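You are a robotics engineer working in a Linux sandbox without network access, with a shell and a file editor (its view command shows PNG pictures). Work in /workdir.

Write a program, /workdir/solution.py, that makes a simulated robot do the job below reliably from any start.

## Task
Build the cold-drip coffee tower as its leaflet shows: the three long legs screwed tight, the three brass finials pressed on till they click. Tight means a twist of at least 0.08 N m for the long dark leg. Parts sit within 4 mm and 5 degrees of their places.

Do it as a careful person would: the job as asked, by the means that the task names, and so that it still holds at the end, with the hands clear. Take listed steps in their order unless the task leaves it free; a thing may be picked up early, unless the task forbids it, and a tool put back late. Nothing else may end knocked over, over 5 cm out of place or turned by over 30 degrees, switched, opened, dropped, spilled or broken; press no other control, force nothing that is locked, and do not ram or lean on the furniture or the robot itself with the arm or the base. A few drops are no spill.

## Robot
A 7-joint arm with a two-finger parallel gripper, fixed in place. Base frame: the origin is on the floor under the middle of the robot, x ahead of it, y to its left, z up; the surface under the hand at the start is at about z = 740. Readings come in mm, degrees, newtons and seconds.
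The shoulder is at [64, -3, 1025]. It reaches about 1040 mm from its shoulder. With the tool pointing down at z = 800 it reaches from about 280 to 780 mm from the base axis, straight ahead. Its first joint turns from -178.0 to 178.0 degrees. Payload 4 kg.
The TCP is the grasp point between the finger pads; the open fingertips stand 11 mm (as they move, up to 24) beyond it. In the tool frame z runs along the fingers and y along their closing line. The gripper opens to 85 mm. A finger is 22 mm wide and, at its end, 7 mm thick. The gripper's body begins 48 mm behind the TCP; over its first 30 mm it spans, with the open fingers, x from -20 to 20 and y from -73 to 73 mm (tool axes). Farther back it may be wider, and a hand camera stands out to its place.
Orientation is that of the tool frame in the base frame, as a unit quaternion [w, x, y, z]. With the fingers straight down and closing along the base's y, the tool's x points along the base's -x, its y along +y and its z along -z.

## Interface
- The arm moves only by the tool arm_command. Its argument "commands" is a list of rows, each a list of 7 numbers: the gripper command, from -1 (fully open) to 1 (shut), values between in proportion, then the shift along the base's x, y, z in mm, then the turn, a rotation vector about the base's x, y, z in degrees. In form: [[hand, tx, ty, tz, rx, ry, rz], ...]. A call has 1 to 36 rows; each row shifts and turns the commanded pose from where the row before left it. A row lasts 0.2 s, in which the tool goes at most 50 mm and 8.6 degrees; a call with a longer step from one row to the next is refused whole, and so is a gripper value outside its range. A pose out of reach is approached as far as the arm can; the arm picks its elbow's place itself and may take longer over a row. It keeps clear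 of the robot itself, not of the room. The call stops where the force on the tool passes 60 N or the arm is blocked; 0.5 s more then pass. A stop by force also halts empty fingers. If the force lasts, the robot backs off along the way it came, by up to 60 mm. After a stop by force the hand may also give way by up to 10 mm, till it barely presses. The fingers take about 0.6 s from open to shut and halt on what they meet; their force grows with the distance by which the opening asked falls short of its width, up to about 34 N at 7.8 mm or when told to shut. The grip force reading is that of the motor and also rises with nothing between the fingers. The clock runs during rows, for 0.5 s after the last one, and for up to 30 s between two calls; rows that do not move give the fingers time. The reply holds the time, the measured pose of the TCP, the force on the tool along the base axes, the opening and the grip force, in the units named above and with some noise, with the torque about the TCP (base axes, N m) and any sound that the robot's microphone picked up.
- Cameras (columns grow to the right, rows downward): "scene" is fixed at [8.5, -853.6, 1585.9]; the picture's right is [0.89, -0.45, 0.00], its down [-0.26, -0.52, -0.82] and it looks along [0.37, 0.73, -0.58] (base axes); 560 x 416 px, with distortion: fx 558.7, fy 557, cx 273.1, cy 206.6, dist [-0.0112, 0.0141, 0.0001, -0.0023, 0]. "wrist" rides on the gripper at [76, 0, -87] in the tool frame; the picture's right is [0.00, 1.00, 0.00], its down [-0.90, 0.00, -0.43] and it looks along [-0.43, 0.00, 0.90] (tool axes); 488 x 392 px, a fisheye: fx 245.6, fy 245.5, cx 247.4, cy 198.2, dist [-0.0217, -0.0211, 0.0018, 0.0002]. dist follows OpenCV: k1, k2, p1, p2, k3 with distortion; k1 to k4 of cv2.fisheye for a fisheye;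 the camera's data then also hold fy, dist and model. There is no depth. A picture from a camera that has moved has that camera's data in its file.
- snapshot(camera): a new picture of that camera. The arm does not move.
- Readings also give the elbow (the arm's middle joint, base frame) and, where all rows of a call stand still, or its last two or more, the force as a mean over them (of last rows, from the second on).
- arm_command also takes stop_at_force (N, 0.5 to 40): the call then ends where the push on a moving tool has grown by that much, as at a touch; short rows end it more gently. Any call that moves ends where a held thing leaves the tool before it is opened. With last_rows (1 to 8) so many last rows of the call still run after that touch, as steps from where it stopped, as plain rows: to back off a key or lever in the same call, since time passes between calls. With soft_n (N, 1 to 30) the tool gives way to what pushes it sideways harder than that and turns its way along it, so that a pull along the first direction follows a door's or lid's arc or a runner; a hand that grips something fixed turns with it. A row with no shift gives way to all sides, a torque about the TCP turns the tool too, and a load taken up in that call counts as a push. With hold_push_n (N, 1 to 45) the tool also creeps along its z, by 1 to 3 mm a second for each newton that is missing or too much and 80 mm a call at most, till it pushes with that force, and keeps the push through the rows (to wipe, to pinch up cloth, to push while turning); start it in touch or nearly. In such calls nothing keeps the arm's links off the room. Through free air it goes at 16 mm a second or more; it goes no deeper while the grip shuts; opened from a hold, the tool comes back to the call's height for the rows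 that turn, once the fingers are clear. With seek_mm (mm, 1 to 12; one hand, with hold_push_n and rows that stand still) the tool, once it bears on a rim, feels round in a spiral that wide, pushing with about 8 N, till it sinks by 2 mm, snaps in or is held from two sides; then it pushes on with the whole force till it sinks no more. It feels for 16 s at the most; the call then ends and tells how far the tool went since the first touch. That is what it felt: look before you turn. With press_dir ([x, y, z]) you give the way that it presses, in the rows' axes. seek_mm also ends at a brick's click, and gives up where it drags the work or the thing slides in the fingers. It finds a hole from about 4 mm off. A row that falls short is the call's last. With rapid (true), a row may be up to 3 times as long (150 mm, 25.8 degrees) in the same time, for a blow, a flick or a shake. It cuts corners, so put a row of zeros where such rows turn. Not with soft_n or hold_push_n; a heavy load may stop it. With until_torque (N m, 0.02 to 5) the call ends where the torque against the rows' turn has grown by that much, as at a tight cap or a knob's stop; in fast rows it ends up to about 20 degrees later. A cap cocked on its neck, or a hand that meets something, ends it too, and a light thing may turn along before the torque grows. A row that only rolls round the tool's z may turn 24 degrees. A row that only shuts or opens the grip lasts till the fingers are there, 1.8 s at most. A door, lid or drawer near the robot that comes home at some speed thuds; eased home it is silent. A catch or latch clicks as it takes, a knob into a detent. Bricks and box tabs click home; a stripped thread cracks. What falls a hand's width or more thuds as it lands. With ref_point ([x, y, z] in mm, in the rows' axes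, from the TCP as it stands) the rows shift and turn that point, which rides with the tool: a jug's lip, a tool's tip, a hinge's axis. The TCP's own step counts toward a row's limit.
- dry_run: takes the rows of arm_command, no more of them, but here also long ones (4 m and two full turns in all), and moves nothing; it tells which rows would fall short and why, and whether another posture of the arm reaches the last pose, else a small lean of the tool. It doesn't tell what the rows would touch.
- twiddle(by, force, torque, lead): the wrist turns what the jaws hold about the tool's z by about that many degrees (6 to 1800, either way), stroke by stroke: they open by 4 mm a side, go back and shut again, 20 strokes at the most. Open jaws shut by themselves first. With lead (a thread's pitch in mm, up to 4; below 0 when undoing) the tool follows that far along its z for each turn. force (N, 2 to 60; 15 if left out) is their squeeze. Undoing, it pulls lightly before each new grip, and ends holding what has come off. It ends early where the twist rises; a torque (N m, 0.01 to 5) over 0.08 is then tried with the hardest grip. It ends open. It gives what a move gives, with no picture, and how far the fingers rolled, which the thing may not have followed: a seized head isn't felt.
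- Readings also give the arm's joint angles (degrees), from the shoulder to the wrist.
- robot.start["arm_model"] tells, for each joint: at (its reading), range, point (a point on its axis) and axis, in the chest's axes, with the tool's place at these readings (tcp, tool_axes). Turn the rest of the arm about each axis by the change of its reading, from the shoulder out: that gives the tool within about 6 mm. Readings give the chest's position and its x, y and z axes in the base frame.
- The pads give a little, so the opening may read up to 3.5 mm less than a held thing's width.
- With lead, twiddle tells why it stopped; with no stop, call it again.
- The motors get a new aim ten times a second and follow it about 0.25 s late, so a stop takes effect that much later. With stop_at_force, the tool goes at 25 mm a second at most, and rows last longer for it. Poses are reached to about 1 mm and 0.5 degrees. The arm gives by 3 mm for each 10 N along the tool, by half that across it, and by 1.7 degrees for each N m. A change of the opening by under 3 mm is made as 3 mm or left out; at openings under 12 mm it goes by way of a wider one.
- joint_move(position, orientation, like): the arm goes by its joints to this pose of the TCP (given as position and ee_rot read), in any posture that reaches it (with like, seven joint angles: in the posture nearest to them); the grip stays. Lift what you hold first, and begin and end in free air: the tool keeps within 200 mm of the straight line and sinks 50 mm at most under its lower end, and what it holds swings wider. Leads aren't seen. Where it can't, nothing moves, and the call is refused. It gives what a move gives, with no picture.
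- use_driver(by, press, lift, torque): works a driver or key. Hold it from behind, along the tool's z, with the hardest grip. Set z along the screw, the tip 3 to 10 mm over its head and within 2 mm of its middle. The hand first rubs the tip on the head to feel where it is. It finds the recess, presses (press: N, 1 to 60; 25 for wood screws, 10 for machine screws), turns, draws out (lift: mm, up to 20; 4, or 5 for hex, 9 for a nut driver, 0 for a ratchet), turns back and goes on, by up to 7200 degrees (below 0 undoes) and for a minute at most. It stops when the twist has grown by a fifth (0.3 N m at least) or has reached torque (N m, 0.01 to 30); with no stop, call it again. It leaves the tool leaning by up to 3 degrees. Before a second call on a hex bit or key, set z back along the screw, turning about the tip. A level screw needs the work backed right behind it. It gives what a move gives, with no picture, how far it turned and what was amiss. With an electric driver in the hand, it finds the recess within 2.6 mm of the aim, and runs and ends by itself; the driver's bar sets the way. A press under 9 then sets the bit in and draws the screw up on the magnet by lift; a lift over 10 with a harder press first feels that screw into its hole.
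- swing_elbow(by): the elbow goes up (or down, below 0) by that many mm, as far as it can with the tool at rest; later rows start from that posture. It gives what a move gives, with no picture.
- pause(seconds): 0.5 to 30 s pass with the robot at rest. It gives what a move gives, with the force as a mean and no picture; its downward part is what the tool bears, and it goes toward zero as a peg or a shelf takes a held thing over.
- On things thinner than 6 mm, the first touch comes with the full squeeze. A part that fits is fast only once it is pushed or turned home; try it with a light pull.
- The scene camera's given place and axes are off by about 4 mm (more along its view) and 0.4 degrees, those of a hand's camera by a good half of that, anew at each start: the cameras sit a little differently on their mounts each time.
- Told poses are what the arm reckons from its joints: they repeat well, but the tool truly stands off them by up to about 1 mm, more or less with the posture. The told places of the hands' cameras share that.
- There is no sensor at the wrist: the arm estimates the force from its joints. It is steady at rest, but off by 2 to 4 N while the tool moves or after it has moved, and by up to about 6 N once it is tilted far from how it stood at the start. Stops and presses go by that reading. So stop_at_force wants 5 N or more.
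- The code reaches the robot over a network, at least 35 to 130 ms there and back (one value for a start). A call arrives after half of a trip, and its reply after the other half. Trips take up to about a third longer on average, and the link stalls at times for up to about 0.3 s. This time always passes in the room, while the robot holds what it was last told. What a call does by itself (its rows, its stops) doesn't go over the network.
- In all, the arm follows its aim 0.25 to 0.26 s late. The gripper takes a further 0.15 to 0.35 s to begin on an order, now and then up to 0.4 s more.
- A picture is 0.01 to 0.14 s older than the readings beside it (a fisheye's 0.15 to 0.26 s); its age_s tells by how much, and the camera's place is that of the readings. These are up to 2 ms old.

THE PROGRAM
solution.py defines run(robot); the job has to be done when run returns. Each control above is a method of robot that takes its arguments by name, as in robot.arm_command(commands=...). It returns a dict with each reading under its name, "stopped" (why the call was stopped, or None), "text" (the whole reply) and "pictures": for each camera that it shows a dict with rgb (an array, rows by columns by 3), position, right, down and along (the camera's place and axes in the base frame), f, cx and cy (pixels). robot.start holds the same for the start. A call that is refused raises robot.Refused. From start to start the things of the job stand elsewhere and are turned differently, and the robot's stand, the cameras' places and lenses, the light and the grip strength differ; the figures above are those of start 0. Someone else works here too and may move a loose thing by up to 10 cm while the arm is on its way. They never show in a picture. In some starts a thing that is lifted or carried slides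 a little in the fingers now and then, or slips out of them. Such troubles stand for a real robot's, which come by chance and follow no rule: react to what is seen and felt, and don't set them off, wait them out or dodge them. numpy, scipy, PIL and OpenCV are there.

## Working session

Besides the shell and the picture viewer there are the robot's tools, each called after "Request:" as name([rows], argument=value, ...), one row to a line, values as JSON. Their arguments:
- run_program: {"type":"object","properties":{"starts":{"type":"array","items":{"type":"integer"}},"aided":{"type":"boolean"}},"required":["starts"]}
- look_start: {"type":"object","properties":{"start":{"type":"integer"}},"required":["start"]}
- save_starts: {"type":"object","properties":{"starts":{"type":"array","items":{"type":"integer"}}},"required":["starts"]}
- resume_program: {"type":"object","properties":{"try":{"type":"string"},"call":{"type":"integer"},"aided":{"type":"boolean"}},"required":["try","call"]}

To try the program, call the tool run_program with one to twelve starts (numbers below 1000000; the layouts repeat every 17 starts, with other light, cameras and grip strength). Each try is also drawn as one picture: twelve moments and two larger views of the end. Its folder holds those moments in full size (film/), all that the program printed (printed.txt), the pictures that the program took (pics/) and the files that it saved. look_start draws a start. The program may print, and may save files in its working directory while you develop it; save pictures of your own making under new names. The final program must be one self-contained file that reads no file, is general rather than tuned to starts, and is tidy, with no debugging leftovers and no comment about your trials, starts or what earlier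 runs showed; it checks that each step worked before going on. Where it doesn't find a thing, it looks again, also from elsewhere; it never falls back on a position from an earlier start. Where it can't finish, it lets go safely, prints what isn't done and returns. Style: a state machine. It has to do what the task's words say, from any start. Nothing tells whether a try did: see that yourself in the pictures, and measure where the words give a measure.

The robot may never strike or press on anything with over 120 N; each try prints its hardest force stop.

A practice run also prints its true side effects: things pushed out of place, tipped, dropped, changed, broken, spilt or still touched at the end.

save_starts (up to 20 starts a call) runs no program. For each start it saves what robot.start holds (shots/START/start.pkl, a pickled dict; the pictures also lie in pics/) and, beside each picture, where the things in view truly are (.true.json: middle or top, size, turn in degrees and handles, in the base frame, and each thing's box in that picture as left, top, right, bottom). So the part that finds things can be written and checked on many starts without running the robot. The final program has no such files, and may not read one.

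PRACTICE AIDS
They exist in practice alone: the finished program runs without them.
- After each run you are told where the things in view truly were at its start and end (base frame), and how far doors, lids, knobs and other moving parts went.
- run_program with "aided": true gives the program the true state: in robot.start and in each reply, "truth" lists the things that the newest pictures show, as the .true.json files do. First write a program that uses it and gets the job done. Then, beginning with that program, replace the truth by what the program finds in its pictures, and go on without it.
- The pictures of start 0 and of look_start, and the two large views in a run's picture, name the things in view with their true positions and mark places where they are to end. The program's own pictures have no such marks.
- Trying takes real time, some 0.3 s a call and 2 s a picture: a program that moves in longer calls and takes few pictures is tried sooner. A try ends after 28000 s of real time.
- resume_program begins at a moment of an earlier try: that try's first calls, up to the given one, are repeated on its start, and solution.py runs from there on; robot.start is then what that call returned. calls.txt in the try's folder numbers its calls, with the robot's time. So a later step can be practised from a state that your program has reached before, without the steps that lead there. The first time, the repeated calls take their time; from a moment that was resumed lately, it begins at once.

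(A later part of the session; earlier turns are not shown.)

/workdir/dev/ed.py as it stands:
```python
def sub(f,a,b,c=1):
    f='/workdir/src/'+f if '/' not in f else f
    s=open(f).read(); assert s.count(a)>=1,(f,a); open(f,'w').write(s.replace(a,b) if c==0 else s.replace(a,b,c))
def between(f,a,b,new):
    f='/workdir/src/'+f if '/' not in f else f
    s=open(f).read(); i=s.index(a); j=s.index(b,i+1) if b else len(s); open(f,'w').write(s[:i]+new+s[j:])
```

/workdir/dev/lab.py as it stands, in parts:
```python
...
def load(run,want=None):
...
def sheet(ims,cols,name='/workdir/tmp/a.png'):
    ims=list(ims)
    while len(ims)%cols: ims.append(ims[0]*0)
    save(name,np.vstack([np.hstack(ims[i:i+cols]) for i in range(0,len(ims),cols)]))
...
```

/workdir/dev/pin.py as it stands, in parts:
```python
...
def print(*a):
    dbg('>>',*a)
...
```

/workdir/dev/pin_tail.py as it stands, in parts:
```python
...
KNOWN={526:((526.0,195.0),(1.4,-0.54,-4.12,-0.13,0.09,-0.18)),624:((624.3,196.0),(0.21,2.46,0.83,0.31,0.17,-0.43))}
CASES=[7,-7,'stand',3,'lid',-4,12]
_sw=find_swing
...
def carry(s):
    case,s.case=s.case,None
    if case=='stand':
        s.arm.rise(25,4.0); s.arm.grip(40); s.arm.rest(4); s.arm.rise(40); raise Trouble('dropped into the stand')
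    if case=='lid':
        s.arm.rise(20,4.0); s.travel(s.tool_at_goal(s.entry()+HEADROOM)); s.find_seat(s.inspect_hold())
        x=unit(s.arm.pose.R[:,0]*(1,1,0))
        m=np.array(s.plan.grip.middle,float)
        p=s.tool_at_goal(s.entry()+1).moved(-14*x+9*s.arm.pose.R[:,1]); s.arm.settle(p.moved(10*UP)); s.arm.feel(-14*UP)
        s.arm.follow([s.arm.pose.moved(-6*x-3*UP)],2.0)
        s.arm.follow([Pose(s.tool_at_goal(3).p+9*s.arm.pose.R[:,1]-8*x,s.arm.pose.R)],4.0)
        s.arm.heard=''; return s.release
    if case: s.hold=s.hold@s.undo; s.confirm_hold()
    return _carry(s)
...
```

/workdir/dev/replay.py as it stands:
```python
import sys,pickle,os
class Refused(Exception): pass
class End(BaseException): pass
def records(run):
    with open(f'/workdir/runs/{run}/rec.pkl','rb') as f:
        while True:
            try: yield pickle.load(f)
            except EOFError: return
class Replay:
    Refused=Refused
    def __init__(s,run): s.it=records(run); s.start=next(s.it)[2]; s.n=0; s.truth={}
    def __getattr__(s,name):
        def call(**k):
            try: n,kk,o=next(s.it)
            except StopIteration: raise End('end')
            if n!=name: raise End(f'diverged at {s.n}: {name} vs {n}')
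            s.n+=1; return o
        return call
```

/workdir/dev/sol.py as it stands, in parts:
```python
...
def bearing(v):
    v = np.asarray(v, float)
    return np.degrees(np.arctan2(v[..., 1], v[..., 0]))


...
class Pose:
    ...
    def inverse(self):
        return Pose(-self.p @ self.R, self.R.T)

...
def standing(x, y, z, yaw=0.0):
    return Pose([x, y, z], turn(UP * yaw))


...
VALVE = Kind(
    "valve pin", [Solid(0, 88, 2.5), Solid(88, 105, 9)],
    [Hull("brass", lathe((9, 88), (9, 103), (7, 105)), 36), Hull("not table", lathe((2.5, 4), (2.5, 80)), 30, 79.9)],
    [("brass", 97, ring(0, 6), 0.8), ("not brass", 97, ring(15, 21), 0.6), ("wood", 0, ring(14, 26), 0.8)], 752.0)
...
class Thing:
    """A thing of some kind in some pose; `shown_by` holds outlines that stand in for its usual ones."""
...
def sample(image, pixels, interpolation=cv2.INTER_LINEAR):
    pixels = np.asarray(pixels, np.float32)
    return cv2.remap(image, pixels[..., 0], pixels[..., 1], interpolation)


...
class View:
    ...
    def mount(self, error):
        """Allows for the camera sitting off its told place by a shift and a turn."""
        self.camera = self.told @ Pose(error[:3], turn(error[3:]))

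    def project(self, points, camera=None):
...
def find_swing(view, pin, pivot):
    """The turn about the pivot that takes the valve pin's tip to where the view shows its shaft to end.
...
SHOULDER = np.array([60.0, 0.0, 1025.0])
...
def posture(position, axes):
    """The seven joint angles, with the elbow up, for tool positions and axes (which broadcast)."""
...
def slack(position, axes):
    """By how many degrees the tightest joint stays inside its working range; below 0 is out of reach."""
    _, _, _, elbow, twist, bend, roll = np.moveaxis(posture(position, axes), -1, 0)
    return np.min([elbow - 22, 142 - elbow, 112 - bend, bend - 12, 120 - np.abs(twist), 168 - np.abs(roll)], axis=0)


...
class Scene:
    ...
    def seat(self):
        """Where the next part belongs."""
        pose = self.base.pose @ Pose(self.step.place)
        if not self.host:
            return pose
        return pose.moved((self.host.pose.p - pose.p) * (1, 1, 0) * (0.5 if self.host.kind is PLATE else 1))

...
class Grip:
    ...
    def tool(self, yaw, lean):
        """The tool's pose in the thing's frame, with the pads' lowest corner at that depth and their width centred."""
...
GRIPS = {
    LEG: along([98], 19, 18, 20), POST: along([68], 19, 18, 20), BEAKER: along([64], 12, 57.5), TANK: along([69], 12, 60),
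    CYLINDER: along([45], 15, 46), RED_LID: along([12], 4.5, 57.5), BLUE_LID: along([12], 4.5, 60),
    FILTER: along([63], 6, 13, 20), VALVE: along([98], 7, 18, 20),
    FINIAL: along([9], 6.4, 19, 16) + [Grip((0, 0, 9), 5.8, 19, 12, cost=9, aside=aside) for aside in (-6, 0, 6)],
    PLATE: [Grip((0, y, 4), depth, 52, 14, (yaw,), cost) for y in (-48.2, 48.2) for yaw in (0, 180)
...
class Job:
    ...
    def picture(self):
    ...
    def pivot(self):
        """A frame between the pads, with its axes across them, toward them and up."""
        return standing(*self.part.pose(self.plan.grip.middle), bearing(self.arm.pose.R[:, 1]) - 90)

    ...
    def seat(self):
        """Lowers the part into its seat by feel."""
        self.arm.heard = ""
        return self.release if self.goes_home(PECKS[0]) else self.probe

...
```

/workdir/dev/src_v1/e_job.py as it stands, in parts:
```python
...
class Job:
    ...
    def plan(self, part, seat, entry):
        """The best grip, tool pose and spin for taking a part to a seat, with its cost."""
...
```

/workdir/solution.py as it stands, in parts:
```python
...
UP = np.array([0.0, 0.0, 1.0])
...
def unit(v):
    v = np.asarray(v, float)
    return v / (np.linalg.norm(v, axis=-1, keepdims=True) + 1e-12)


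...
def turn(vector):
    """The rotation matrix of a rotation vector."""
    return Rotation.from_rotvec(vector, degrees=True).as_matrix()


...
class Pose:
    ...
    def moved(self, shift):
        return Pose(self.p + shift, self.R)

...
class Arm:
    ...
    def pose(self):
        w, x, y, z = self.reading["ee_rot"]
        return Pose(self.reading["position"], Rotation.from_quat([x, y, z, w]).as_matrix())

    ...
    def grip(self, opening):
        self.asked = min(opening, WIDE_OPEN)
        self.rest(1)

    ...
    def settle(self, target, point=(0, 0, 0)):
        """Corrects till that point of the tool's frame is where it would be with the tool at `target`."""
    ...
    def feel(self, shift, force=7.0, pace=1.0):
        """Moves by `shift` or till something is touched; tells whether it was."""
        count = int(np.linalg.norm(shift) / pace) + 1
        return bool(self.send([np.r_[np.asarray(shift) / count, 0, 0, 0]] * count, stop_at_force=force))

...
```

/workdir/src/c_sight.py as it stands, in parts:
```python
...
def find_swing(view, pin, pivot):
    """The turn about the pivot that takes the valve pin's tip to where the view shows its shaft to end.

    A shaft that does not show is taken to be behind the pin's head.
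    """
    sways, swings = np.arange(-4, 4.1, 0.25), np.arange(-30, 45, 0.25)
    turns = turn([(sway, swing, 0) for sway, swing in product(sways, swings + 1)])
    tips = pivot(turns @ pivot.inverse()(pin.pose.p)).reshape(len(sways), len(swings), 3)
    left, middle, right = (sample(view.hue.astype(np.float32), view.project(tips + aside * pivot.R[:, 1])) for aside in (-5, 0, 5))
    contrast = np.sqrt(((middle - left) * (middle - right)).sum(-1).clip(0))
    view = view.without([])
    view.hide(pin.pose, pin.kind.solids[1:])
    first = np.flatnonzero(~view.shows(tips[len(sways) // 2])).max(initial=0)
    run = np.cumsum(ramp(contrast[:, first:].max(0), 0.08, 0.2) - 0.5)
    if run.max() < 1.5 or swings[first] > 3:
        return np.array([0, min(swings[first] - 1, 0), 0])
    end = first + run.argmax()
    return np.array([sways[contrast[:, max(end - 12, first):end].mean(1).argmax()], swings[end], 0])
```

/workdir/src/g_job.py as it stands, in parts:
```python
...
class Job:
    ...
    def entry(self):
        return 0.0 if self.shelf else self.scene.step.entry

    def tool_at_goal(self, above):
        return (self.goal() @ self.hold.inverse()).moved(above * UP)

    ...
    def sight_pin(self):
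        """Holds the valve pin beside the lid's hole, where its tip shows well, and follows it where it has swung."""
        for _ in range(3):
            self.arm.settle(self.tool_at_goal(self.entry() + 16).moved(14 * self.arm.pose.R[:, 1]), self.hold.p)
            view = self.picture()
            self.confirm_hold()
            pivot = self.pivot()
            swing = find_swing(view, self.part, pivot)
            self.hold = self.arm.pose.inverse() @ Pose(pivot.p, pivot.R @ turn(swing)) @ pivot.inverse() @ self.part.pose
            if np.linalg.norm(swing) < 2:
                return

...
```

```bash
cd /workdir; grep -vE 'match ' runs/031_start5/log.txt | cut -c1-190 | awk '/CASE lid/{f=1} f' | head -90; cd dev; cat > t64.py <<'E'
from lab import *
import sys
V=load('031_start5',lambda n,*a: n in (73,77,81,136,144,154,257,326,395,401,410) or 380<n<470)
ims=[]
for n,v in V.items():
    im=cv2.resize(v.picture['rgb'][120:300,187:307],None,fx=2.6,fy=2.6,interpolation=cv2.INTER_CUBIC); cv2.putText(im,str(n),(3,14),0,.5,(255,255,0),1); ims.append(im)
sheet(ims[:18],6)
E
python t64.py
```

```text
=========== CASE lid
#356 t=3772 [17] prepare valve pin [ 521.4  183.2 1151.3] j 
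    plan grip (0, 0, 98) yaw 15 lean 8 -> [525.8 196.5 964.5] tilt 0 yaw 15 lean 8 1.4s
#360 t=3779 [17] grasp valve pin [ 510.9  190.  1196.4] j 
>> trouble the arm fell short of its aim
#382 t=3814 [17] recover valve pin [ 518.3  185.  1108.4] j 
>> trouble the arm fell short of its aim
#384 t=3817 [17] recover valve pin [ 517.4  184.7 1175. ] j 
#386 t=3820 [17] carry valve pin [ 517.1  183.7 1263.8] j [ 21  26  -4  32   3 114  -7]
#390 t=3824 [17] seat valve pin [ 523.1  196.3 1203.9] j [ 21  23  -4  49   3 101  -9]
    swing [  0.  -15.2   0. ] # 395
    swing [ 0. -2.  0.] # 401
    swing [ 0.  -0.2  0. ] # 410
    #429 arm_command {'stop_at_force': 7.0} [519.4, 195.0, 1107.4] F [-0.7, -1.6, -0.8] o 16.8 ["stopped in row 33: touch 
    #430 arm_command {'hold_push_n': 10} [519.6, 195.2, 1107.2] F [-2.1, -2.6, 9.4] o 16.8 ['mean force: [-2.04, -2.5, 8.35]'] 
#432 t=3883 [17] probe valve pin [ 518.9  195.1 1192.5] j 
    #451 arm_command {'stop_at_force': 7.0} [520.7, 188.2, 1107.5] F [-0.2, -0.5, 0.3] o 16.8 ["stopped in row 33: touch 
>> trouble the seat is not to be felt where it should be
#452 t=3919 [17] recover valve pin [ 520.7  188.2 1107.5] j 
#454 t=3922 [17] carry valve pin [ 520.9  188.3 1205.5] j [ 20   8  -6  74   5  74 -10]
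#458 t=3927 [17] seat valve pin [ 518.2  194.9 1202.6] j [ 20   8  -6  75   5  72 -11]
    swing [0. 0. 0.] # 468
    #476 arm_command {'stop_at_force': 7.0} [518.0, 194.4, 1107.2] F [-0.9, -1.2, -0.4] o 16.8 ["stopped in row 33: touch 
    #477 arm_command {'hold_push_n': 10} [518.1, 194.3, 1107.1] F [-2.8, -0.6, 8.9] o 16.8 ['mean force: [-2.83, -1.43, 8.38]'] 
#479 t=3968 [17] probe valve pin [ 517.7  194.3 1193.2] j 
    #493 arm_command {'stop_at_force': 7.0} [521.0, 187.8, 1107.7] F [0.6, -0.3, -1.7] o 16.8 ["stopped in row 34: touch 
>> trouble the seat is not to be felt where it should be
#494 t=3999 [17] recover valve pin [ 521.3  187.9 1107.8] j 
#496 t=4002 [17] carry valve pin [ 520.3  187.5 1205. ] j [19  8 -6 74  5 73 -9]
#500 t=4007 [17] seat valve pin [ 519.   194.5 1201.8] j [ 19   8  -7  75   5  72 -11]
    swing [ 0.  -0.2  0. ] # 503
    #518 arm_command {'stop_at_force': 7.0} [518.7, 194.9, 1107.6] F [1.1, -0.8, -1.4] o 16.8 ["stopped in row 33: touch 
    #519 arm_command {'hold_push_n': 10} [519.1, 195.2, 1107.4] F [-0.7, -1.0, 10.0] o 16.8 ['mean force: [-0.34, -1.14, 8.06]'] 
#521 t=4048 [17] probe valve pin [ 519.   194.6 1191.8] j 
    #531 arm_command {'stop_at_force': 7.0} [520.5, 188.4, 1107.7] F [0.2, 1.1, -0.3] o 16.8 ["stopped in row 32: touch 
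>> trouble the seat is not to be felt where it should be
#532 t=4075 [17] recover valve pin [ 520.7  188.6 1107.8] j 
#534 t=4078 [17] carry valve pin [ 520.   188.3 1205.6] j [ 18   8  -7  74   5  73 -10]
#538 t=4083 [17] seat valve pin [ 518.9  193.9 1202.2] j [ 19   8  -7  75   5  72 -11]
    swing [0. 0. 0.] # 545
    #564 arm_command {'stop_at_force': 7.0} [519.3, 194.7, 1107.5] F [0.1, -1.5, 0.0] o 16.8 ["stopped in row 33: touch 
    #565 arm_command {'hold_push_n': 10} [519.7, 195.0, 1107.4] F [-1.0, -2.3, 9.3] o 16.8 ['mean force: [-0.93, -2.15, 8.36]'] 
#567 t=4131 [17] probe valve pin [ 519.   194.5 1193.4] j 
    #580 arm_command {'stop_at_force': 7.0} [520.5, 189.2, 1107.8] F [-0.3, -0.9, 0.4] o 16.8 ["stopped in row 34: touch 
>> trouble the seat is not to be felt where it should be
#581 t=4162 [17] recover valve pin [ 520.5  189.2 1107.8] j 
#583 t=4165 [17] carry valve pin [ 520.5  188.9 1205.2] j [ 18   8  -8  75   5  73 -10]
#587 t=4170 [17] seat valve pin [ 519.   194.6 1202.4] j [ 19   8  -8  75   6  72 -10]
    swing [0 0 0] # 594
    #605 arm_command {'stop_at_force': 7.0} [518.6, 194.4, 1107.3] F [0.1, 0.7, -0.9] o 16.8 ["stopped in row 34: touch 
    #606 arm_command {'hold_push_n': 10} [519.3, 194.5, 1107.1] F [-1.3, -0.6, 10.1] o 16.8 ['mean force: [-0.92, -0.5, 8.52]'] 
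#608 t=4211 [17] probe valve pin [ 518.9  194.5 1192.6] j 
    #618 arm_command {'stop_at_force': 7.0} [521.1, 187.7, 1107.6] F [1.2, -0.6, -0.5] o 16.8 ["stopped in row 33: touch 
>> trouble the seat is not to be felt where it should beTraceback (most recent call last):
  File "/workdir/dev/t64.py", line 3, in <module>
    V=load('031_start5',lambda n,*a: n in (73,77,81,136,144,154,257,326,395,401,410) or 380<n<470)
  File "/workdir/dev/lab.py", line 21, in load
    st=[s for s in states if s[0]<n][-1]
       ~~~~~~~~~~~~~~~~~~~~~~~~~~~~~^^^^
IndexError: list index out of range
```

View /workdir/tmp/a.png

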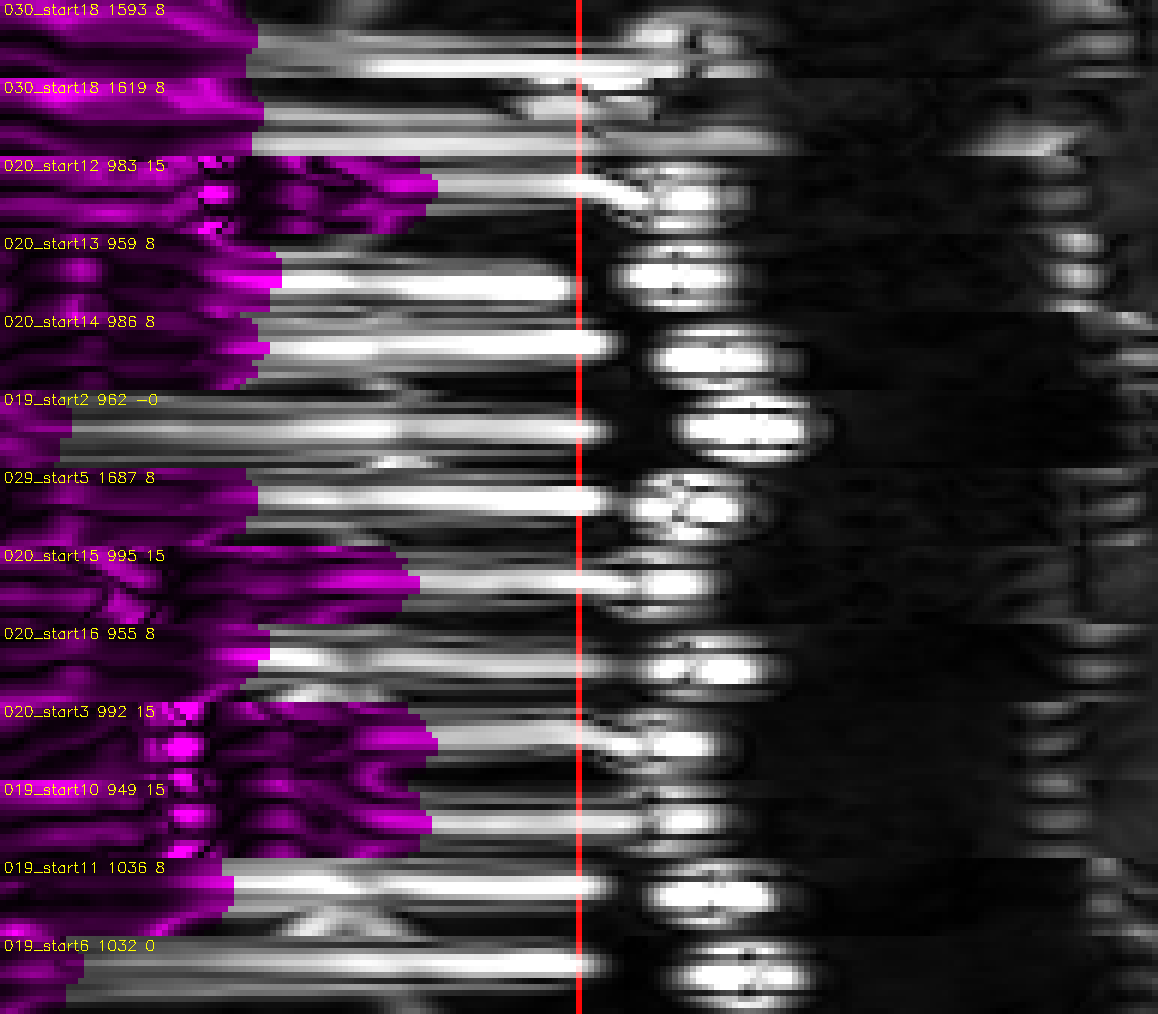

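```bash
cd /workdir/dev; sed -i 's/st=\[s for s in states if s\[0\]<n\]\[-1\]/st=([(0,0,"survey","")]+[s for s in states if s[0]<n])[-1]/' lab.py; python t64.py
```

```text
(no output)
```

View /workdir/tmp/a.png

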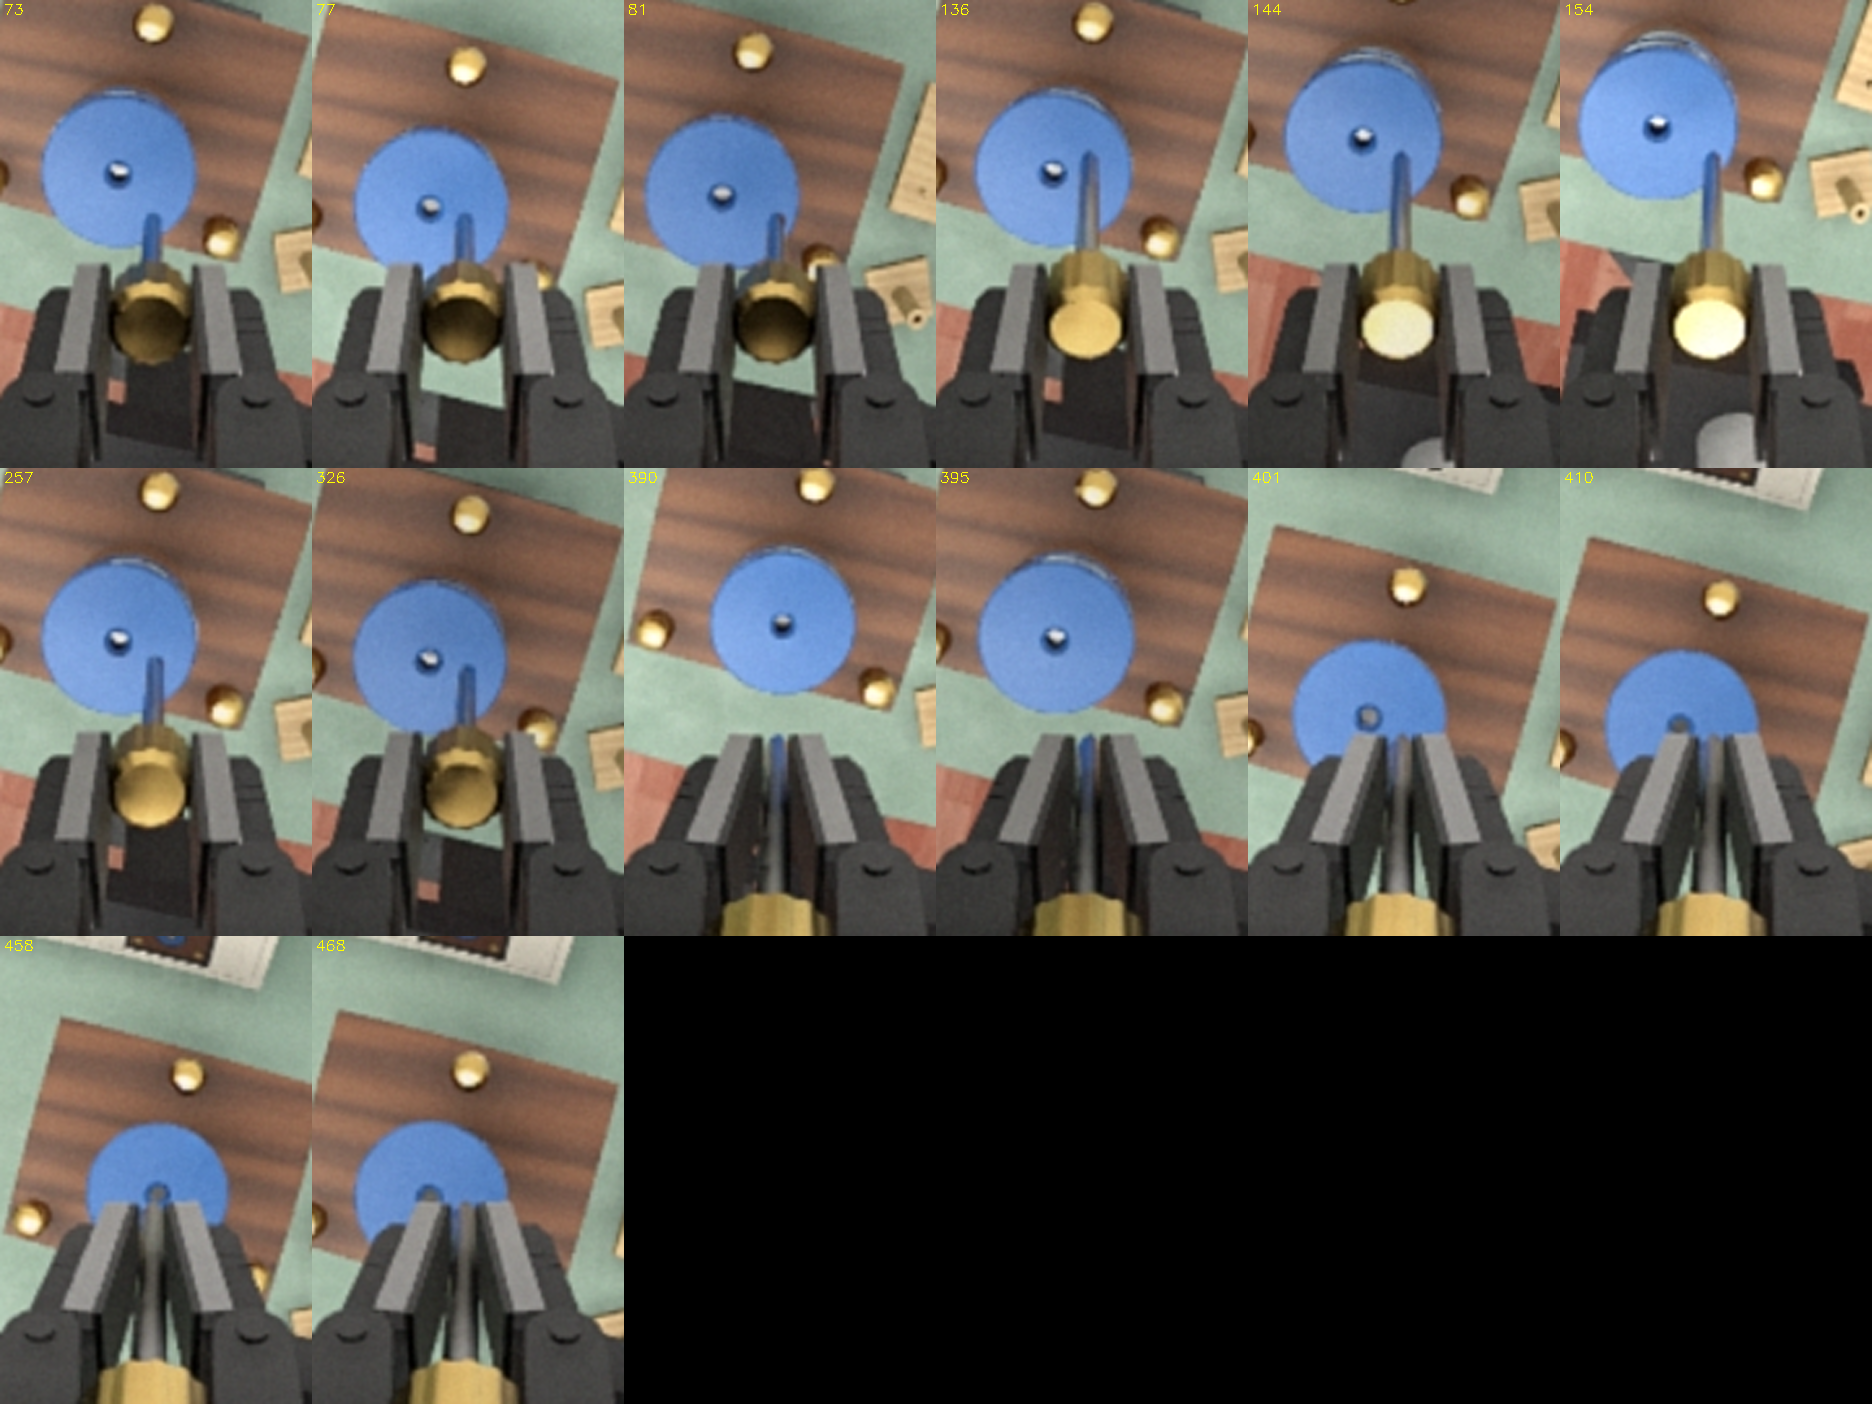

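```bash
cd /workdir/dev; cat > /tmp/e.py <<'E'
from ed import *
sub('c_sight.py','np.arange(-4, 4.1, 0.25), np.arange(-30','np.arange(-3, 3.1, 0.25), np.arange(-30')
sub('g_job.py','.moved(14 * self.arm.pose.R[:, 1])','.moved(17 * self.arm.pose.R[:, 1])')
sub('/workdir/dev/pin_tail.py',"CASES=[7,-7,'stand',3,'lid',-4,12]","CASES=[7,-7,-3,-12,'lid',0]")
between('/workdir/dev/pin_tail.py',"        x=unit(s.arm.pose.R[:,0]","        s.arm.heard=''","""        x=unit(s.arm.pose.R[:,0]*(1,1,0)); y=s.arm.pose.R[:,1]; T=s.tool_at_goal(s.entry()); head=(T@s.hold)(s.plan.grip.middle)
        R=turn(np.cross(-UP,x)*30); T=Pose(head,R)@Pose(-head)@T
        T=T.moved(-36*x-11*UP)
        s.arm.settle(T.moved(20*UP)); s.arm.feel(-22*UP)
        s.arm.feel(-30*UP+12*x,20.0,2.0); s.arm.feel(-44*UP+12*x,20.0,2.0); s.arm.feel(-20*UP,7.0)
""")
E
PYTHONPATH=. python /tmp/e.py; cat hook.py pin_tail.py > pin.py; ./build.sh pin; python -c "import ast;ast.parse(open('/workdir/solution.py').read())"
```

```text
(no output)
```

Request:
resume_program(try="029_start5", call=1661, aided=true)

```text
start 5: the program ran to its end; ended at 4173 s after 806 calls; force stops 0; side effects: tower lid is still touched; tower valve is still touched; picture: runs/032_start5/film.png
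truly, at the start (base frame, mm): walnut plate middle [378.0, 504.0, 762.0], turned -86.0 degrees; walnut plate middle [548.0, 515.0, 762.0], turned -86.0 degrees; short black post middle [513.0, 13.0, 806.0], turned -91.0 degrees; short black post middle [512.0, -42.0, 806.0], turned -91.0 degrees; short black post middle [510.0, -97.0, 806.0], turned -91.0 degrees; red banded beaker middle [503.0, 360.0, 777.0], turned 71.0 degrees; red funnel lid middle [350.0, 118.0, 747.0], turned 116.0 degrees; green flanged cylinder middle [399.0, 209.0, 769.0], turned 8.0 degrees; stalked filter disc middle [596.0, -169.0, 775.0], turned -166.0 degrees; blue banded tank middle [409.0, 356.0, 780.0], turned 162.0 degrees; blue tank lid middle [425.0, -150.0, 747.0], turned -87.0 degrees; valve pin middle [413.0, 1.0, 804.0], turned -63.0 degrees; long dark leg middle [582.0, 12.0, 824.0], turned -91.0 degrees; brass finial middle [429.0, 144.0, 750.0], turned -75.0 degrees; long dark leg middle [581.0, -43.0, 824.0], turned -91.0 degrees; brass finial middle [321.0, -139.0, 750.0], turned -115.0 degrees
truly, at the end (base frame, mm): walnut plate middle [538.0, 197.0, 975.0], turned 91.0 degrees; walnut plate middle [537.0, 195.0, 882.0], turned -89.0 degrees; short black post middle [584.0, 196.0, 938.0], turned -135.0 degrees; short black post middle [491.0, 135.0, 938.0], turned -16.0 degrees; short black post middle [490.0, 255.0, 938.0], turned -45.0 degrees; red banded beaker middle [526.0, 195.0, 800.0], turned 27.0 degrees; green flanged cylinder middle [526.0, 196.0, 895.0], turned -39.0 degrees; stalked filter disc middle [527.0, 196.0, 905.0], turned -133.0 degrees; blue banded tank middle [528.0, 197.0, 1003.0], turned 133.0 degrees; blue tank lid middle [528.0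, 197.0, 1045.0], turned -94.0 degrees; valve pin middle [534.0, 153.0, 1077.0], turned -109.0 degrees; long dark leg middle [584.0, 196.0, 834.0], turned -112.0 degrees; brass finial middle [490.0, 255.0, 990.0], turned 15.0 degrees; long dark leg middle [491.0, 135.0, 834.0], turned -15.0 degrees; brass finial middle [491.0, 135.0, 990.0], turned -69.0 degrees; long dark leg middle [490.0, 255.0, 834.0], turned -45.0 degrees
```

```bash
cd /workdir; grep -vE 'match ' runs/032_start5/log.txt | cut -c1-170 | grep -vE ' (grasp|release|carry|accept) ' | head -120
```

```text
tower 0.12236321717500687 [530.5 205.5 971. ] 0.0 True
=========== CASE 7
#35 t=3268 [17] prepare valve pin [ 296.5 -507.6 1129.8] j 
    plan grip (0, 0, 98) yaw 0 lean 8 -> [525.9 196.1 964.5] tilt 0 yaw 30 lean 8 2.0s
#71 t=3330 [17] seat valve pin [ 524.3  195.1 1202.8] j [  1  27 -45  49  21 101  -5]
    swing [-1.  -6.5  0. ] # 75
    swing [-0.2  0.2  0. ] # 85
    #97 arm_command {'stop_at_force': 7.0} [523.5, 194.3, 1079.9] F [-0.9, -1.9, -0.1] o 17.9 ["stopped in row 25: touch 
#99 t=3376 [17] check valve pin [ 523.7  194.4 1079.8] j 
    true-est [ 1.  -0.4 -0. ] z [964.0, 1069.0] tilt 0
=========== CASE -7
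#107 t=3391 [17] prepare valve pin [ 521.2  182.4 1151.6] j 
    plan grip (0, 0, 98) yaw 15 lean 8 -> [526.  196.2 964.5] tilt 0 yaw 15 lean 8 1.7s
#134 t=3427 [17] seat valve pin [ 524.1  195.  1204. ] j [ 14  24 -18  48   9 101 -13]
    swing [-0.5  6.8  0. ] # 144
    swing [ 0.2 -0.2  0. ] # 147
    #164 arm_command {'stop_at_force': 7.0} [526.7, 196.4, 1081.2] F [0.3, -0.8, -0.9] o 17.6 ["stopped in row 26: touch 
#166 t=3478 [17] check valve pin [ 526.7  196.4 1081.2] j 
    true-est [ 0.8 -1.  -0. ] z [964.0, 1069.0] tilt 0
=========== CASE -3
#174 t=3492 [17] prepare valve pin [ 522.   182.5 1151.7] j 
    plan grip (0, 0, 98) yaw 15 lean 8 -> [526.1 196.3 964.5] tilt 0 yaw 15 lean 8 1.9s
#200 t=3526 [17] seat valve pin [ 523.7  196.7 1203.1] j [ 22  23  -4  50   3 100  -9]
    swing [0.  2.5 0. ] # 205
    swing [-0.2 -0.2  0. ] # 209
    #224 arm_command {'stop_at_force': 7.0} [524.7, 195.5, 1080.8] F [-1.4, 0.0, -0.1] o 17.6 ["stopped in row 25: touch 
#226 t=3571 [17] check valve pin [ 524.8  195.5 1080.8] j 
    true-est [1.1 0.  0. ] z [964.0, 1069.0] tilt 0
=========== CASE -12
#234 t=3585 [17] prepare valve pin [ 520.2  181.6 1151.2] j 
    plan grip (0, 0, 98) yaw 15 lean 8 -> [526.1 196.2 964.5] tilt 0 yaw 15 lean 8 1.9s
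#265 t=3625 [17] seat valve pin [ 523.8  195.  1204.6] j [ 21  23  -6  49   4 100 -10]
    swing [-0.8 43.   0. ] # 272
    swing [ -0.5 -24.8   0. ] # 282
    swing [-0.5  0.5  0. ] # 292
    #310 arm_command {'stop_at_force': 7.0} [522.0, 183.4, 1168.1] F [0.5, 0.1, -0.4] o 17.6 ["stopped in row 8: touch 
    #311 arm_command {'hold_push_n': 10} [520.6, 183.1, 1167.8] F [-2.7, -0.9, 9.9] o 17.6 ['mean force: [-1.79, -0.71, 8.46]'] 
#313 t=3665 [17] probe valve pin [ 520.7  183.5 1167.8] j 
    #331 arm_command {'stop_at_force': 7.0} [521.9, 183.7, 1167.6] F [0.3, -1.3, 0.1] o 17.6 ["stopped in row 7: touch 
#335 t=3686 [17] peck valve pin [ 521.8  183.6 1167.6] j 
    swing [1.2 2.2 0. ] # 345
    swing [-0.8  2.   0. ] # 355
    swing [-0.5 -0.2  0. ] # 365
    #383 arm_command {'stop_at_force': 7.0} [520.9, 183.8, 1166.6] F [0.3, -1.7, 1.8] o 17.6 ["stopped in row 7: touch 
    #384 arm_command {'hold_push_n': 10} [520.0, 183.8, 1166.1] F [-1.6, -2.1, 8.9] o 17.6 ['mean force: [-1.36, -2.3, 8.3]'] 
    swing [0.2 2.  0. ] # 396
    swing [-0.2  2.8  0. ] # 406
    swing [0.5 1.  0. ] # 416
    #436 arm_command {'stop_at_force': 7.0} [517.8, 181.7, 1082.3] F [0.5, -1.4, -0.9] o 17.6 ["stopped in row 14: touch 
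    #437 arm_command {'hold_push_n': 10} [517.6, 181.7, 1082.0] F [0.1, -1.8, 10.1] o 17.6 ['mean force: [0.13, -1.75, 8.83]'] 
    swing [ 2.2 44.8  0. ] # 449
    swing [-0.5 40.   0. ] # 459
    swing [0 0 0] # 469
    #479 arm_command {'stop_at_force': 7.0} [509.6, 176.9, 1081.0] F [0.3, -2.1, 1.6] o 17.6 ["stopped in row 23: touch 
    #480 arm_command {'hold_push_n': 10} [509.5, 176.9, 1080.9] F [0.3, -2.1, 9.2] o 17.6 ['mean force: [0.3, -2.14, 8.37]'] 
    swing [0 0 0] # 492
    #501 arm_command {'stop_at_force': 7.0} [506.2, 174.9, 1079.4] F [1.4, -1.4, 0.5] o 17.6 ["stopped in row 17: touch 
    #502 arm_command {'hold_push_n': 10} [505.3, 174.7, 1078.1] F [1.4, -1.7, 8.9] o 17.6 ['mean force: [1.21, -1.73, 7.88]'] 
    swing [0 0 0] # 514
    #532 arm_command {'stop_at_force': 7.0} [501.2, 173.0, 1078.3] F [0.2, -1.1, -1.1] o 17.6 ["stopped in row 7: touch 
    #533 arm_command {'hold_push_n': 10} [500.7, 173.2, 1077.9] F [0.1, -1.2, 9.0] o 17.6 ['mean force: [0.05, -1.27, 8.46]'] 
    swing [0 0 0] # 545
    #563 arm_command {'stop_at_force': 7.0} [496.1, 170.4, 1063.0] F [-0.5, -2.0, -1.3] o 17.6 ["stopped in row 18: touch 
    #564 arm_command {'hold_push_n': 10} [495.0, 169.8, 1053.0] F [-2.5, -2.8, 6.1] o 17.6 ['mean force: [-1.67, -2.83, 4.7]'] 
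    swing [0 0 0] # 576
    #594 arm_command {'stop_at_force': 7.0} [497.0, 168.6, 1052.3] F [-0.1, -1.3, -0.3] o 17.6 ["stopped in row 35: touch 
    #595 arm_command {'hold_push_n': 10} [495.7, 168.0, 1044.2] F [-3.6, -3.3, 4.9] o 17.6 ['mean force: [-3.64, -2.96, 5.56]'] 
    swing [0 0 0] # 607
    #625 arm_command {'stop_at_force': 7.0} [496.1, 166.0, 1049.5] F [-0.2, -1.6, -1.0] o 17.6 ["stopped in row 36: touch 
    #626 arm_command {'hold_push_n': 10} [495.8, 167.0, 1043.1] F [-6.1, -2.8, 6.8] o 17.6 ['mean force: [-5.28, -2.44, 5.66]'] 
    swing [0 0 0] # 638
    #657 arm_command {'stop_at_force': 7.0} [498.5, 164.2, 1043.2] F [-0.9, -2.1, 0.5] o 17.6 ["stopped in row 11: touch 
    #658 arm_command {'hold_push_n': 10} [497.5, 163.2, 1042.3] F [-3.1, -5.1, 10.8] o 17.6 ['mean force: [-2.94, -4.27, 8.41]'] 
    swing [0 0 0] # 670
    #689 arm_command {'stop_at_force': 7.0} [500.0, 162.2, 1042.8] F [-0.6, -0.5, -0.2] o 17.6 ["stopped in row 11: touch 
    #690 arm_command {'hold_push_n': 10} [498.5, 162.1, 1038.6] F [-4.4, -4.1, 9.2] o 17.6 ['mean force: [-3.81, -3.77, 6.8]'] 
    swing [0 0 0] # 702
    #721 arm_command {'stop_at_force': 7.0} [501.1, 159.4, 1042.2] F [-1.6, -2.1, -0.4] o 17.6 ["stopped in row 12: touch 
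    #722 arm_command {'hold_push_n': 10} [501.0, 159.5, 1041.7] F [-3.8, -4.1, 9.0] o 17.6 ['mean force: [-3.94, -3.99, 8.87]'] 
    swing [0 0 0] # 734
    #753 arm_command {'stop_at_force': 7.0} [503.9, 158.1, 1041.6] F [0.2, -4.1, 0.7] o 17.6 ["stopped in row 16: touch 
    #754 arm_command {'hold_push_n': 10} [503.6, 157.7, 1040.6] F [-1.6, -6.0, 9.1] o 17.6 ['mean force: [-1.52, -5.49, 8.12]'] 
    swing [0 0 0] # 766
    #785 arm_command {'stop_at_force': 7.0} [507.6, 155.1, 1038.8] F [1.4, -3.2, 0.2] o 17.6 ["stopped in row 18: touch 
    #786 arm_command {'hold_push_n': 10} [507.9, 154.6, 1038.0] F [-1.1, -5.5, 9.7] o 17.6 ['mean force: [-0.83, -5.19, 8.85]'] 
>> trouble the valve pin does not go into its seat
#788 t=4156 [17] recover valve pin [ 507.8  155.7 1063.4] j 
>> trouble there is no free way for the hand
#791 t=4159 [17] recover valve pin [ 507.5  155.3 1065.2] j 
>> trouble there is no free way for the hand
#794 t=4162 [17] recover valve pin [ 507.5  155.3 1065.2] j 
>> trouble there is no free way for the hand
#797 t=4164 [17] recover valve pin [ 507.5  155.3 1065.2] j 
>> trouble there is no free way for the hand
#800 t=4167 [17] recover valve pin [ 507.5  155.3 1065.2] j 
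>> trouble there is no free way for the hand
#803 t=4170 [17] recover valve pin [ 507.5  155.3 1065.2] j 
>> trouble there is no free way for the hand
```

```bash
cd /workdir/dev; cat > t64.py <<'E'
from lab import *
import sys
N=(272,282,292,345,355,365,396,406,416,449,459,469)
V=load('032_start5',lambda n,*a: n in N)
ims=[]
for n,v in V.items():
    im=cv2.resize(v.picture['rgb'][60:290,187:307],None,fx=2.6,fy=2.6,interpolation=cv2.INTER_CUBIC); cv2.putText(im,str(n),(3,14),0,.5,(255,255,0),1); ims.append(im)
sheet(ims[:18],6)
E
python t64.py
```

```text
(no output)
```

View /workdir/tmp/a.png

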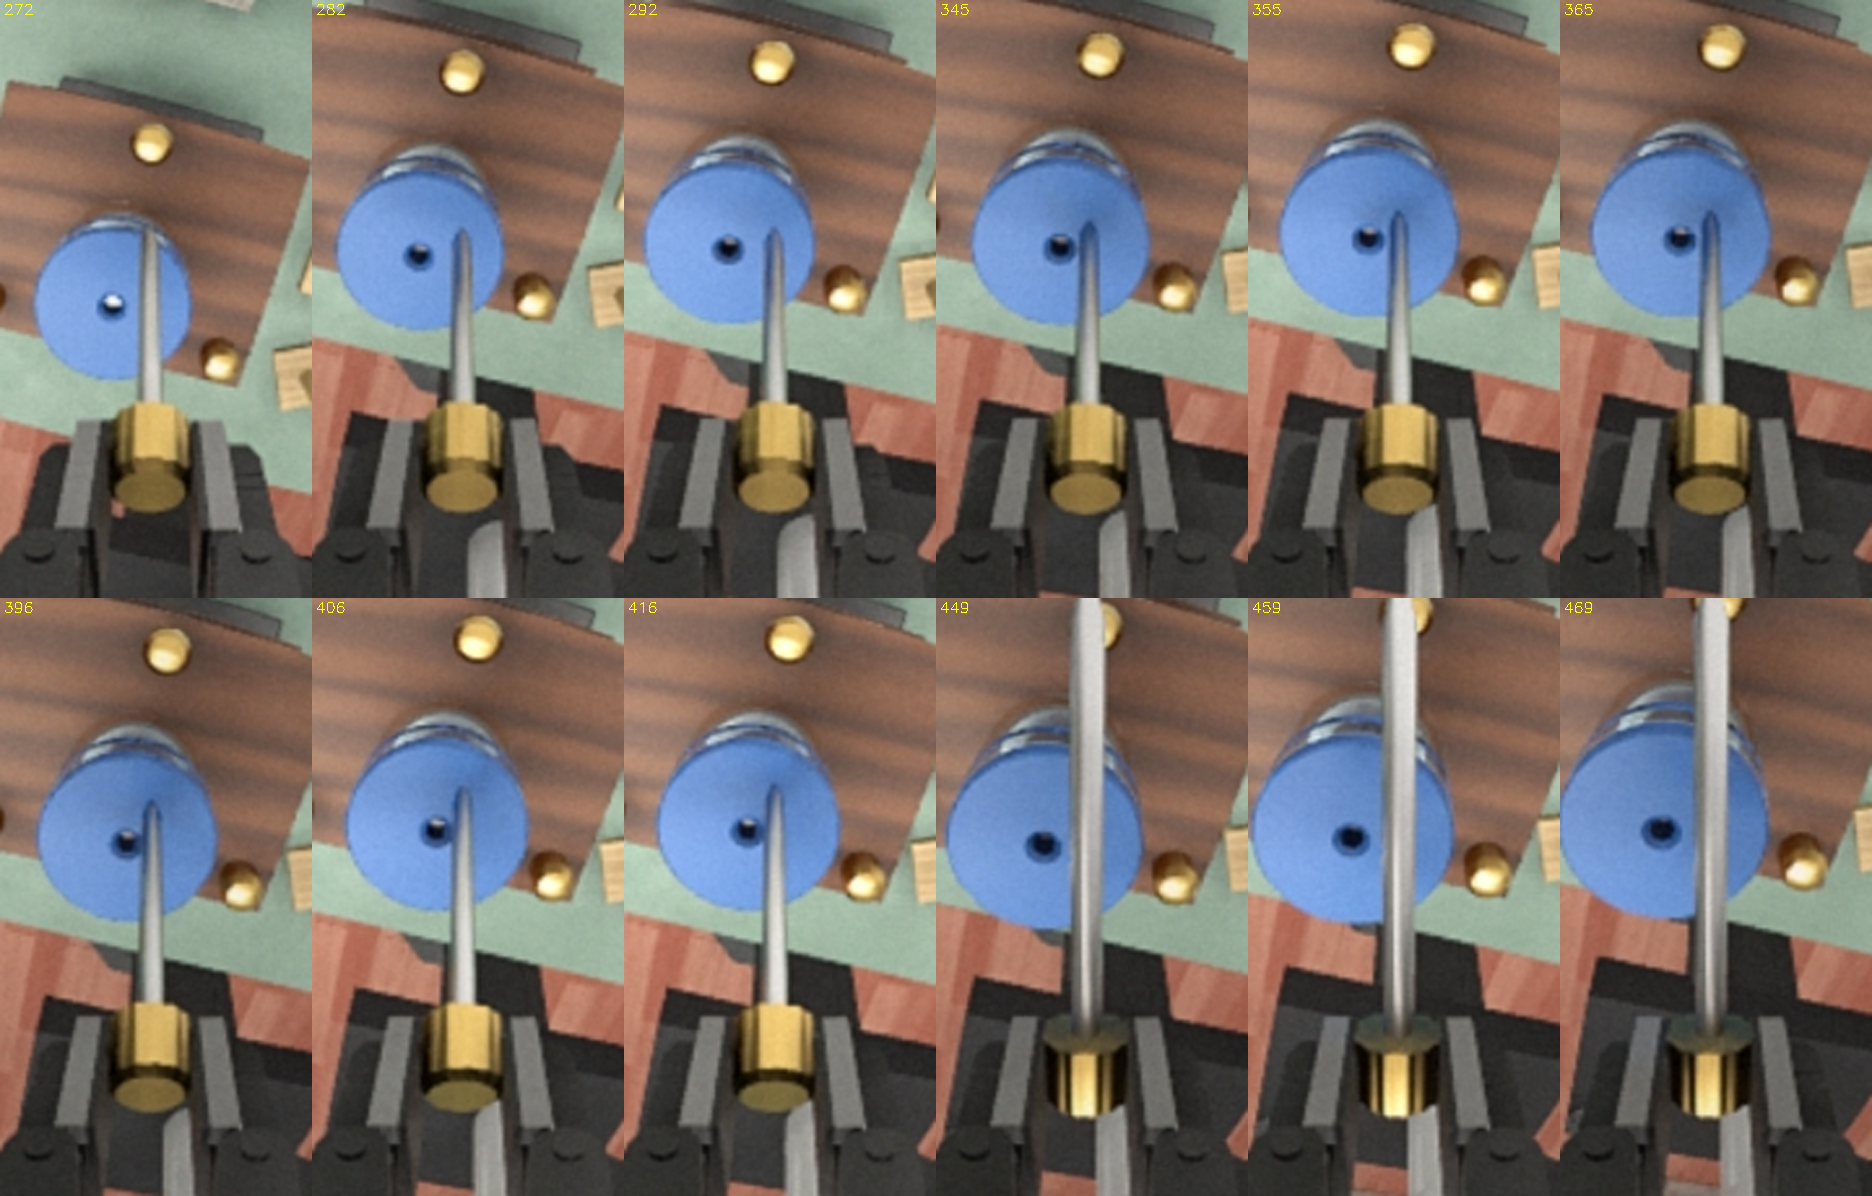

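```bash
cd /workdir/dev; cat > t65.py <<'E'
from lab import *
import pickle
st=pickle.load(open('/workdir/shots/0/start.pkl','rb')); print([j['range'] for j in st['arm_model']['joints']] if 'joints' in st['arm_model'] else st['arm_model'])
g=GRIPS[VALVE][0]
for xy in ((474,142),(526,195),(576,95),(576,195),(574,296),(624,196),(624,98),(580,-162)):
    az=bearing(np.r_[xy,0]-SHOULDER); seat=standing(*xy,964.5); row=[]
    for lean in (-10,-5,0,4,8,15,22):
        T=[seat@g.tool(az+s,lean) for s in range(-165,166,15)]
        S=[slack(t.p+104*UP,t.R) for t in T]; J=posture(T[11].p+104*UP,T[11].R)
        row.append(f'{lean}: {S[11]:.0f} (e{J[3]:.0f} b{J[5]:.0f}) best {max(S):.0f}')
    print(xy,' | '.join(row))
E
python t65.py; cat > t66.py <<'E'
from t60 import *
import sol
ims=[]
for run,N in (('032_start5',(75,85,144,147,205,209,272,282,292,345,355)),('031_start5',(73,77,81,136,144,154,257,326))):
  V=load(run,lambda n,*a: n in N)
  for n,v in V.items():
    v.mount(np.array((1.4,-0.54,-4.12,-0.13,0.09,-0.18)))
    g=GRIPS[VALVE][0]; pin=Thing(VALVE,v.tool@g.tool(0,8).inverse()); pivot=Pose(pin.pose(g.middle),pin.pose.R@turn(UP*180))
    sways, swings = np.arange(-3, 3.1, 0.25), np.arange(-30, 45, 0.25)
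    turns = turn([(sway, swing, 0) for sway, swing in product(sways, swings + 1)])
    tips = pivot(turns @ pivot.inverse()(pin.pose.p)).reshape(len(sways), len(swings), 3)
    left, middle, right = (sample(v.hue.astype(np.float32), v.project(tips + aside * pivot.R[:, 1])) for aside in (-5, 0, 5))
    c = np.sqrt(((middle - left) * (middle - right)).sum(-1).clip(0))
    im=np.uint8(np.clip(c*600,0,255)); im=np.dstack([im]*3); im[:,120,0]=255
    im=cv2.resize(im,None,fx=6,fy=3,interpolation=0)
    cv2.polylines(im,[np.int32(np.c_[np.arange(300)*6,74-c.max(0)*150])],False,(0,255,0)); im[74-21,::4]=(255,0,255)
    cv2.putText(im,f'{n} {sol.find_swing(v,pin,pivot)}',(3,14),0,.5,(255,255,0),1); ims.append(im)
sheet(ims,1)
E
python t66.py
```

```text
{'at': [56.62, 14.34, -1.84, 101.35, 0.52, 64.29, 121.36], 'range': [[-175.0, 175.0], [-126.0, 126.0], [-175.0, 175.0], [2.0, 145.0], [-175.0, 175.0], [-117.0, 117.0], [-175.0, 175.0]], 'point': [[60.0, 0.0, -128.4], [64.5, -3.0, 0.0], [98.5, 37.0, 203.8], [121.7, 83.9, 407.7], [214.1, 247.6, 317.4], [263.7, 329.2, 271.5], [263.6, 329.3, 104.1]], 'axis': [[0.0, 0.0, 1.0], [-0.835, 0.5502, 0.0], [-0.1363, -0.2068, -0.9689], [-0.8517, 0.5241, 0.0079], [-0.4694, -0.7694, 0.4333], [-0.8537, 0.5207, -0.0002], [-0.0005, -0.0003, 1.0]], 'slides': [False, False, False, False, False, False, False], 'tcp': [263.7, 329.3, -38.0], 'tool_axes': [[-1.0, 0.0003, -0.0005], [0.0003, 1.0, 0.0003], [0.0005, 0.0003, -1.0]]}
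(474, 142) -10: -5 (e46 b117) best 21 | -5: 2 (e53 b110) best 15 | 0: 9 (e59 b103) best 9 | 4: 15 (e64 b97) best 15 | 8: 20 (e69 b92) best 20 | 15: 30 (e77 b82) best 30 | 22: 39 (e85 b73) best 39
(526, 195) -10: -19 (e14 b131) best 17 | -5: -7 (e31 b119) best 10 | 0: 3 (e41 b109) best 3 | 4: 10 (e48 b102) best 10 | 8: 16 (e55 b96) best 16 | 15: 27 (e65 b85) best 27 | 22: 38 (e74 b74) best 38
(576, 95) -10: -27 (e0 b139) best 15 | -5: -12 (e20 b124) best 8 | 0: -0 (e34 b112) best -0 | 4: 7 (e42 b105) best 7 | 8: 14 (e50 b98) best 14 | 15: 26 (e61 b86) best 26 | 22: 37 (e71 b75) best 37
(576, 195) -10: -25 (e0 b137) best 12 | -5: -22 (e0 b134) best 4 | 0: -7 (e21 b119) best -7 | 4: 3 (e33 b109) best 3 | 8: 11 (e42 b101) best 11 | 15: 24 (e55 b88) best 24 | 22: 36 (e66 b76) best 36
(574, 296) -10: -24 (e0 b136) best 4 | -5: -22 (e0 b132) best -16 | 0: -22 (e0 b128) best -22 | 4: -22 (e0 b125) best -22 | 8: 2 (e24 b109) best 2 | 15: 20 (e43 b92) best 20 | 22: 33 (e56 b79) best 33
(624, 196) -10: -23 (e0 b135) best 4 | -5: -22 (e0 b132) best -22 | 0: -22 (e0 b128) best -22 | 4: -22 (e0 b125) best -22 | 8: -0 (e22 b110) best -0 | 15: 19 (e42 b93) best 19 | 22: 33 (e55 b79) best 33
(624, 98) -10: -24 (e0 b136) best 9 | -5: -22 (e0 b133) best 0 | 0: -22 (e0 b129) best -22 | 4: -2 (e22 b114) best -2 | 8: 8 (e34 b104) best 8 | 15: 22 (e49 b90) best 22 | 22: 35 (e61 b77) best 35
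(580, -162) -10: -26 (e0 b138) best 13 | -5: -22 (e0 b134) best 5 | 0: -4 (e25 b116) best -4 | 4: 4 (e35 b108) best 4 | 8: 12 (e44 b100) best 12 | 15: 25 (e56 b87) best 25 | 22: 36 (e67 b76) best 36
```

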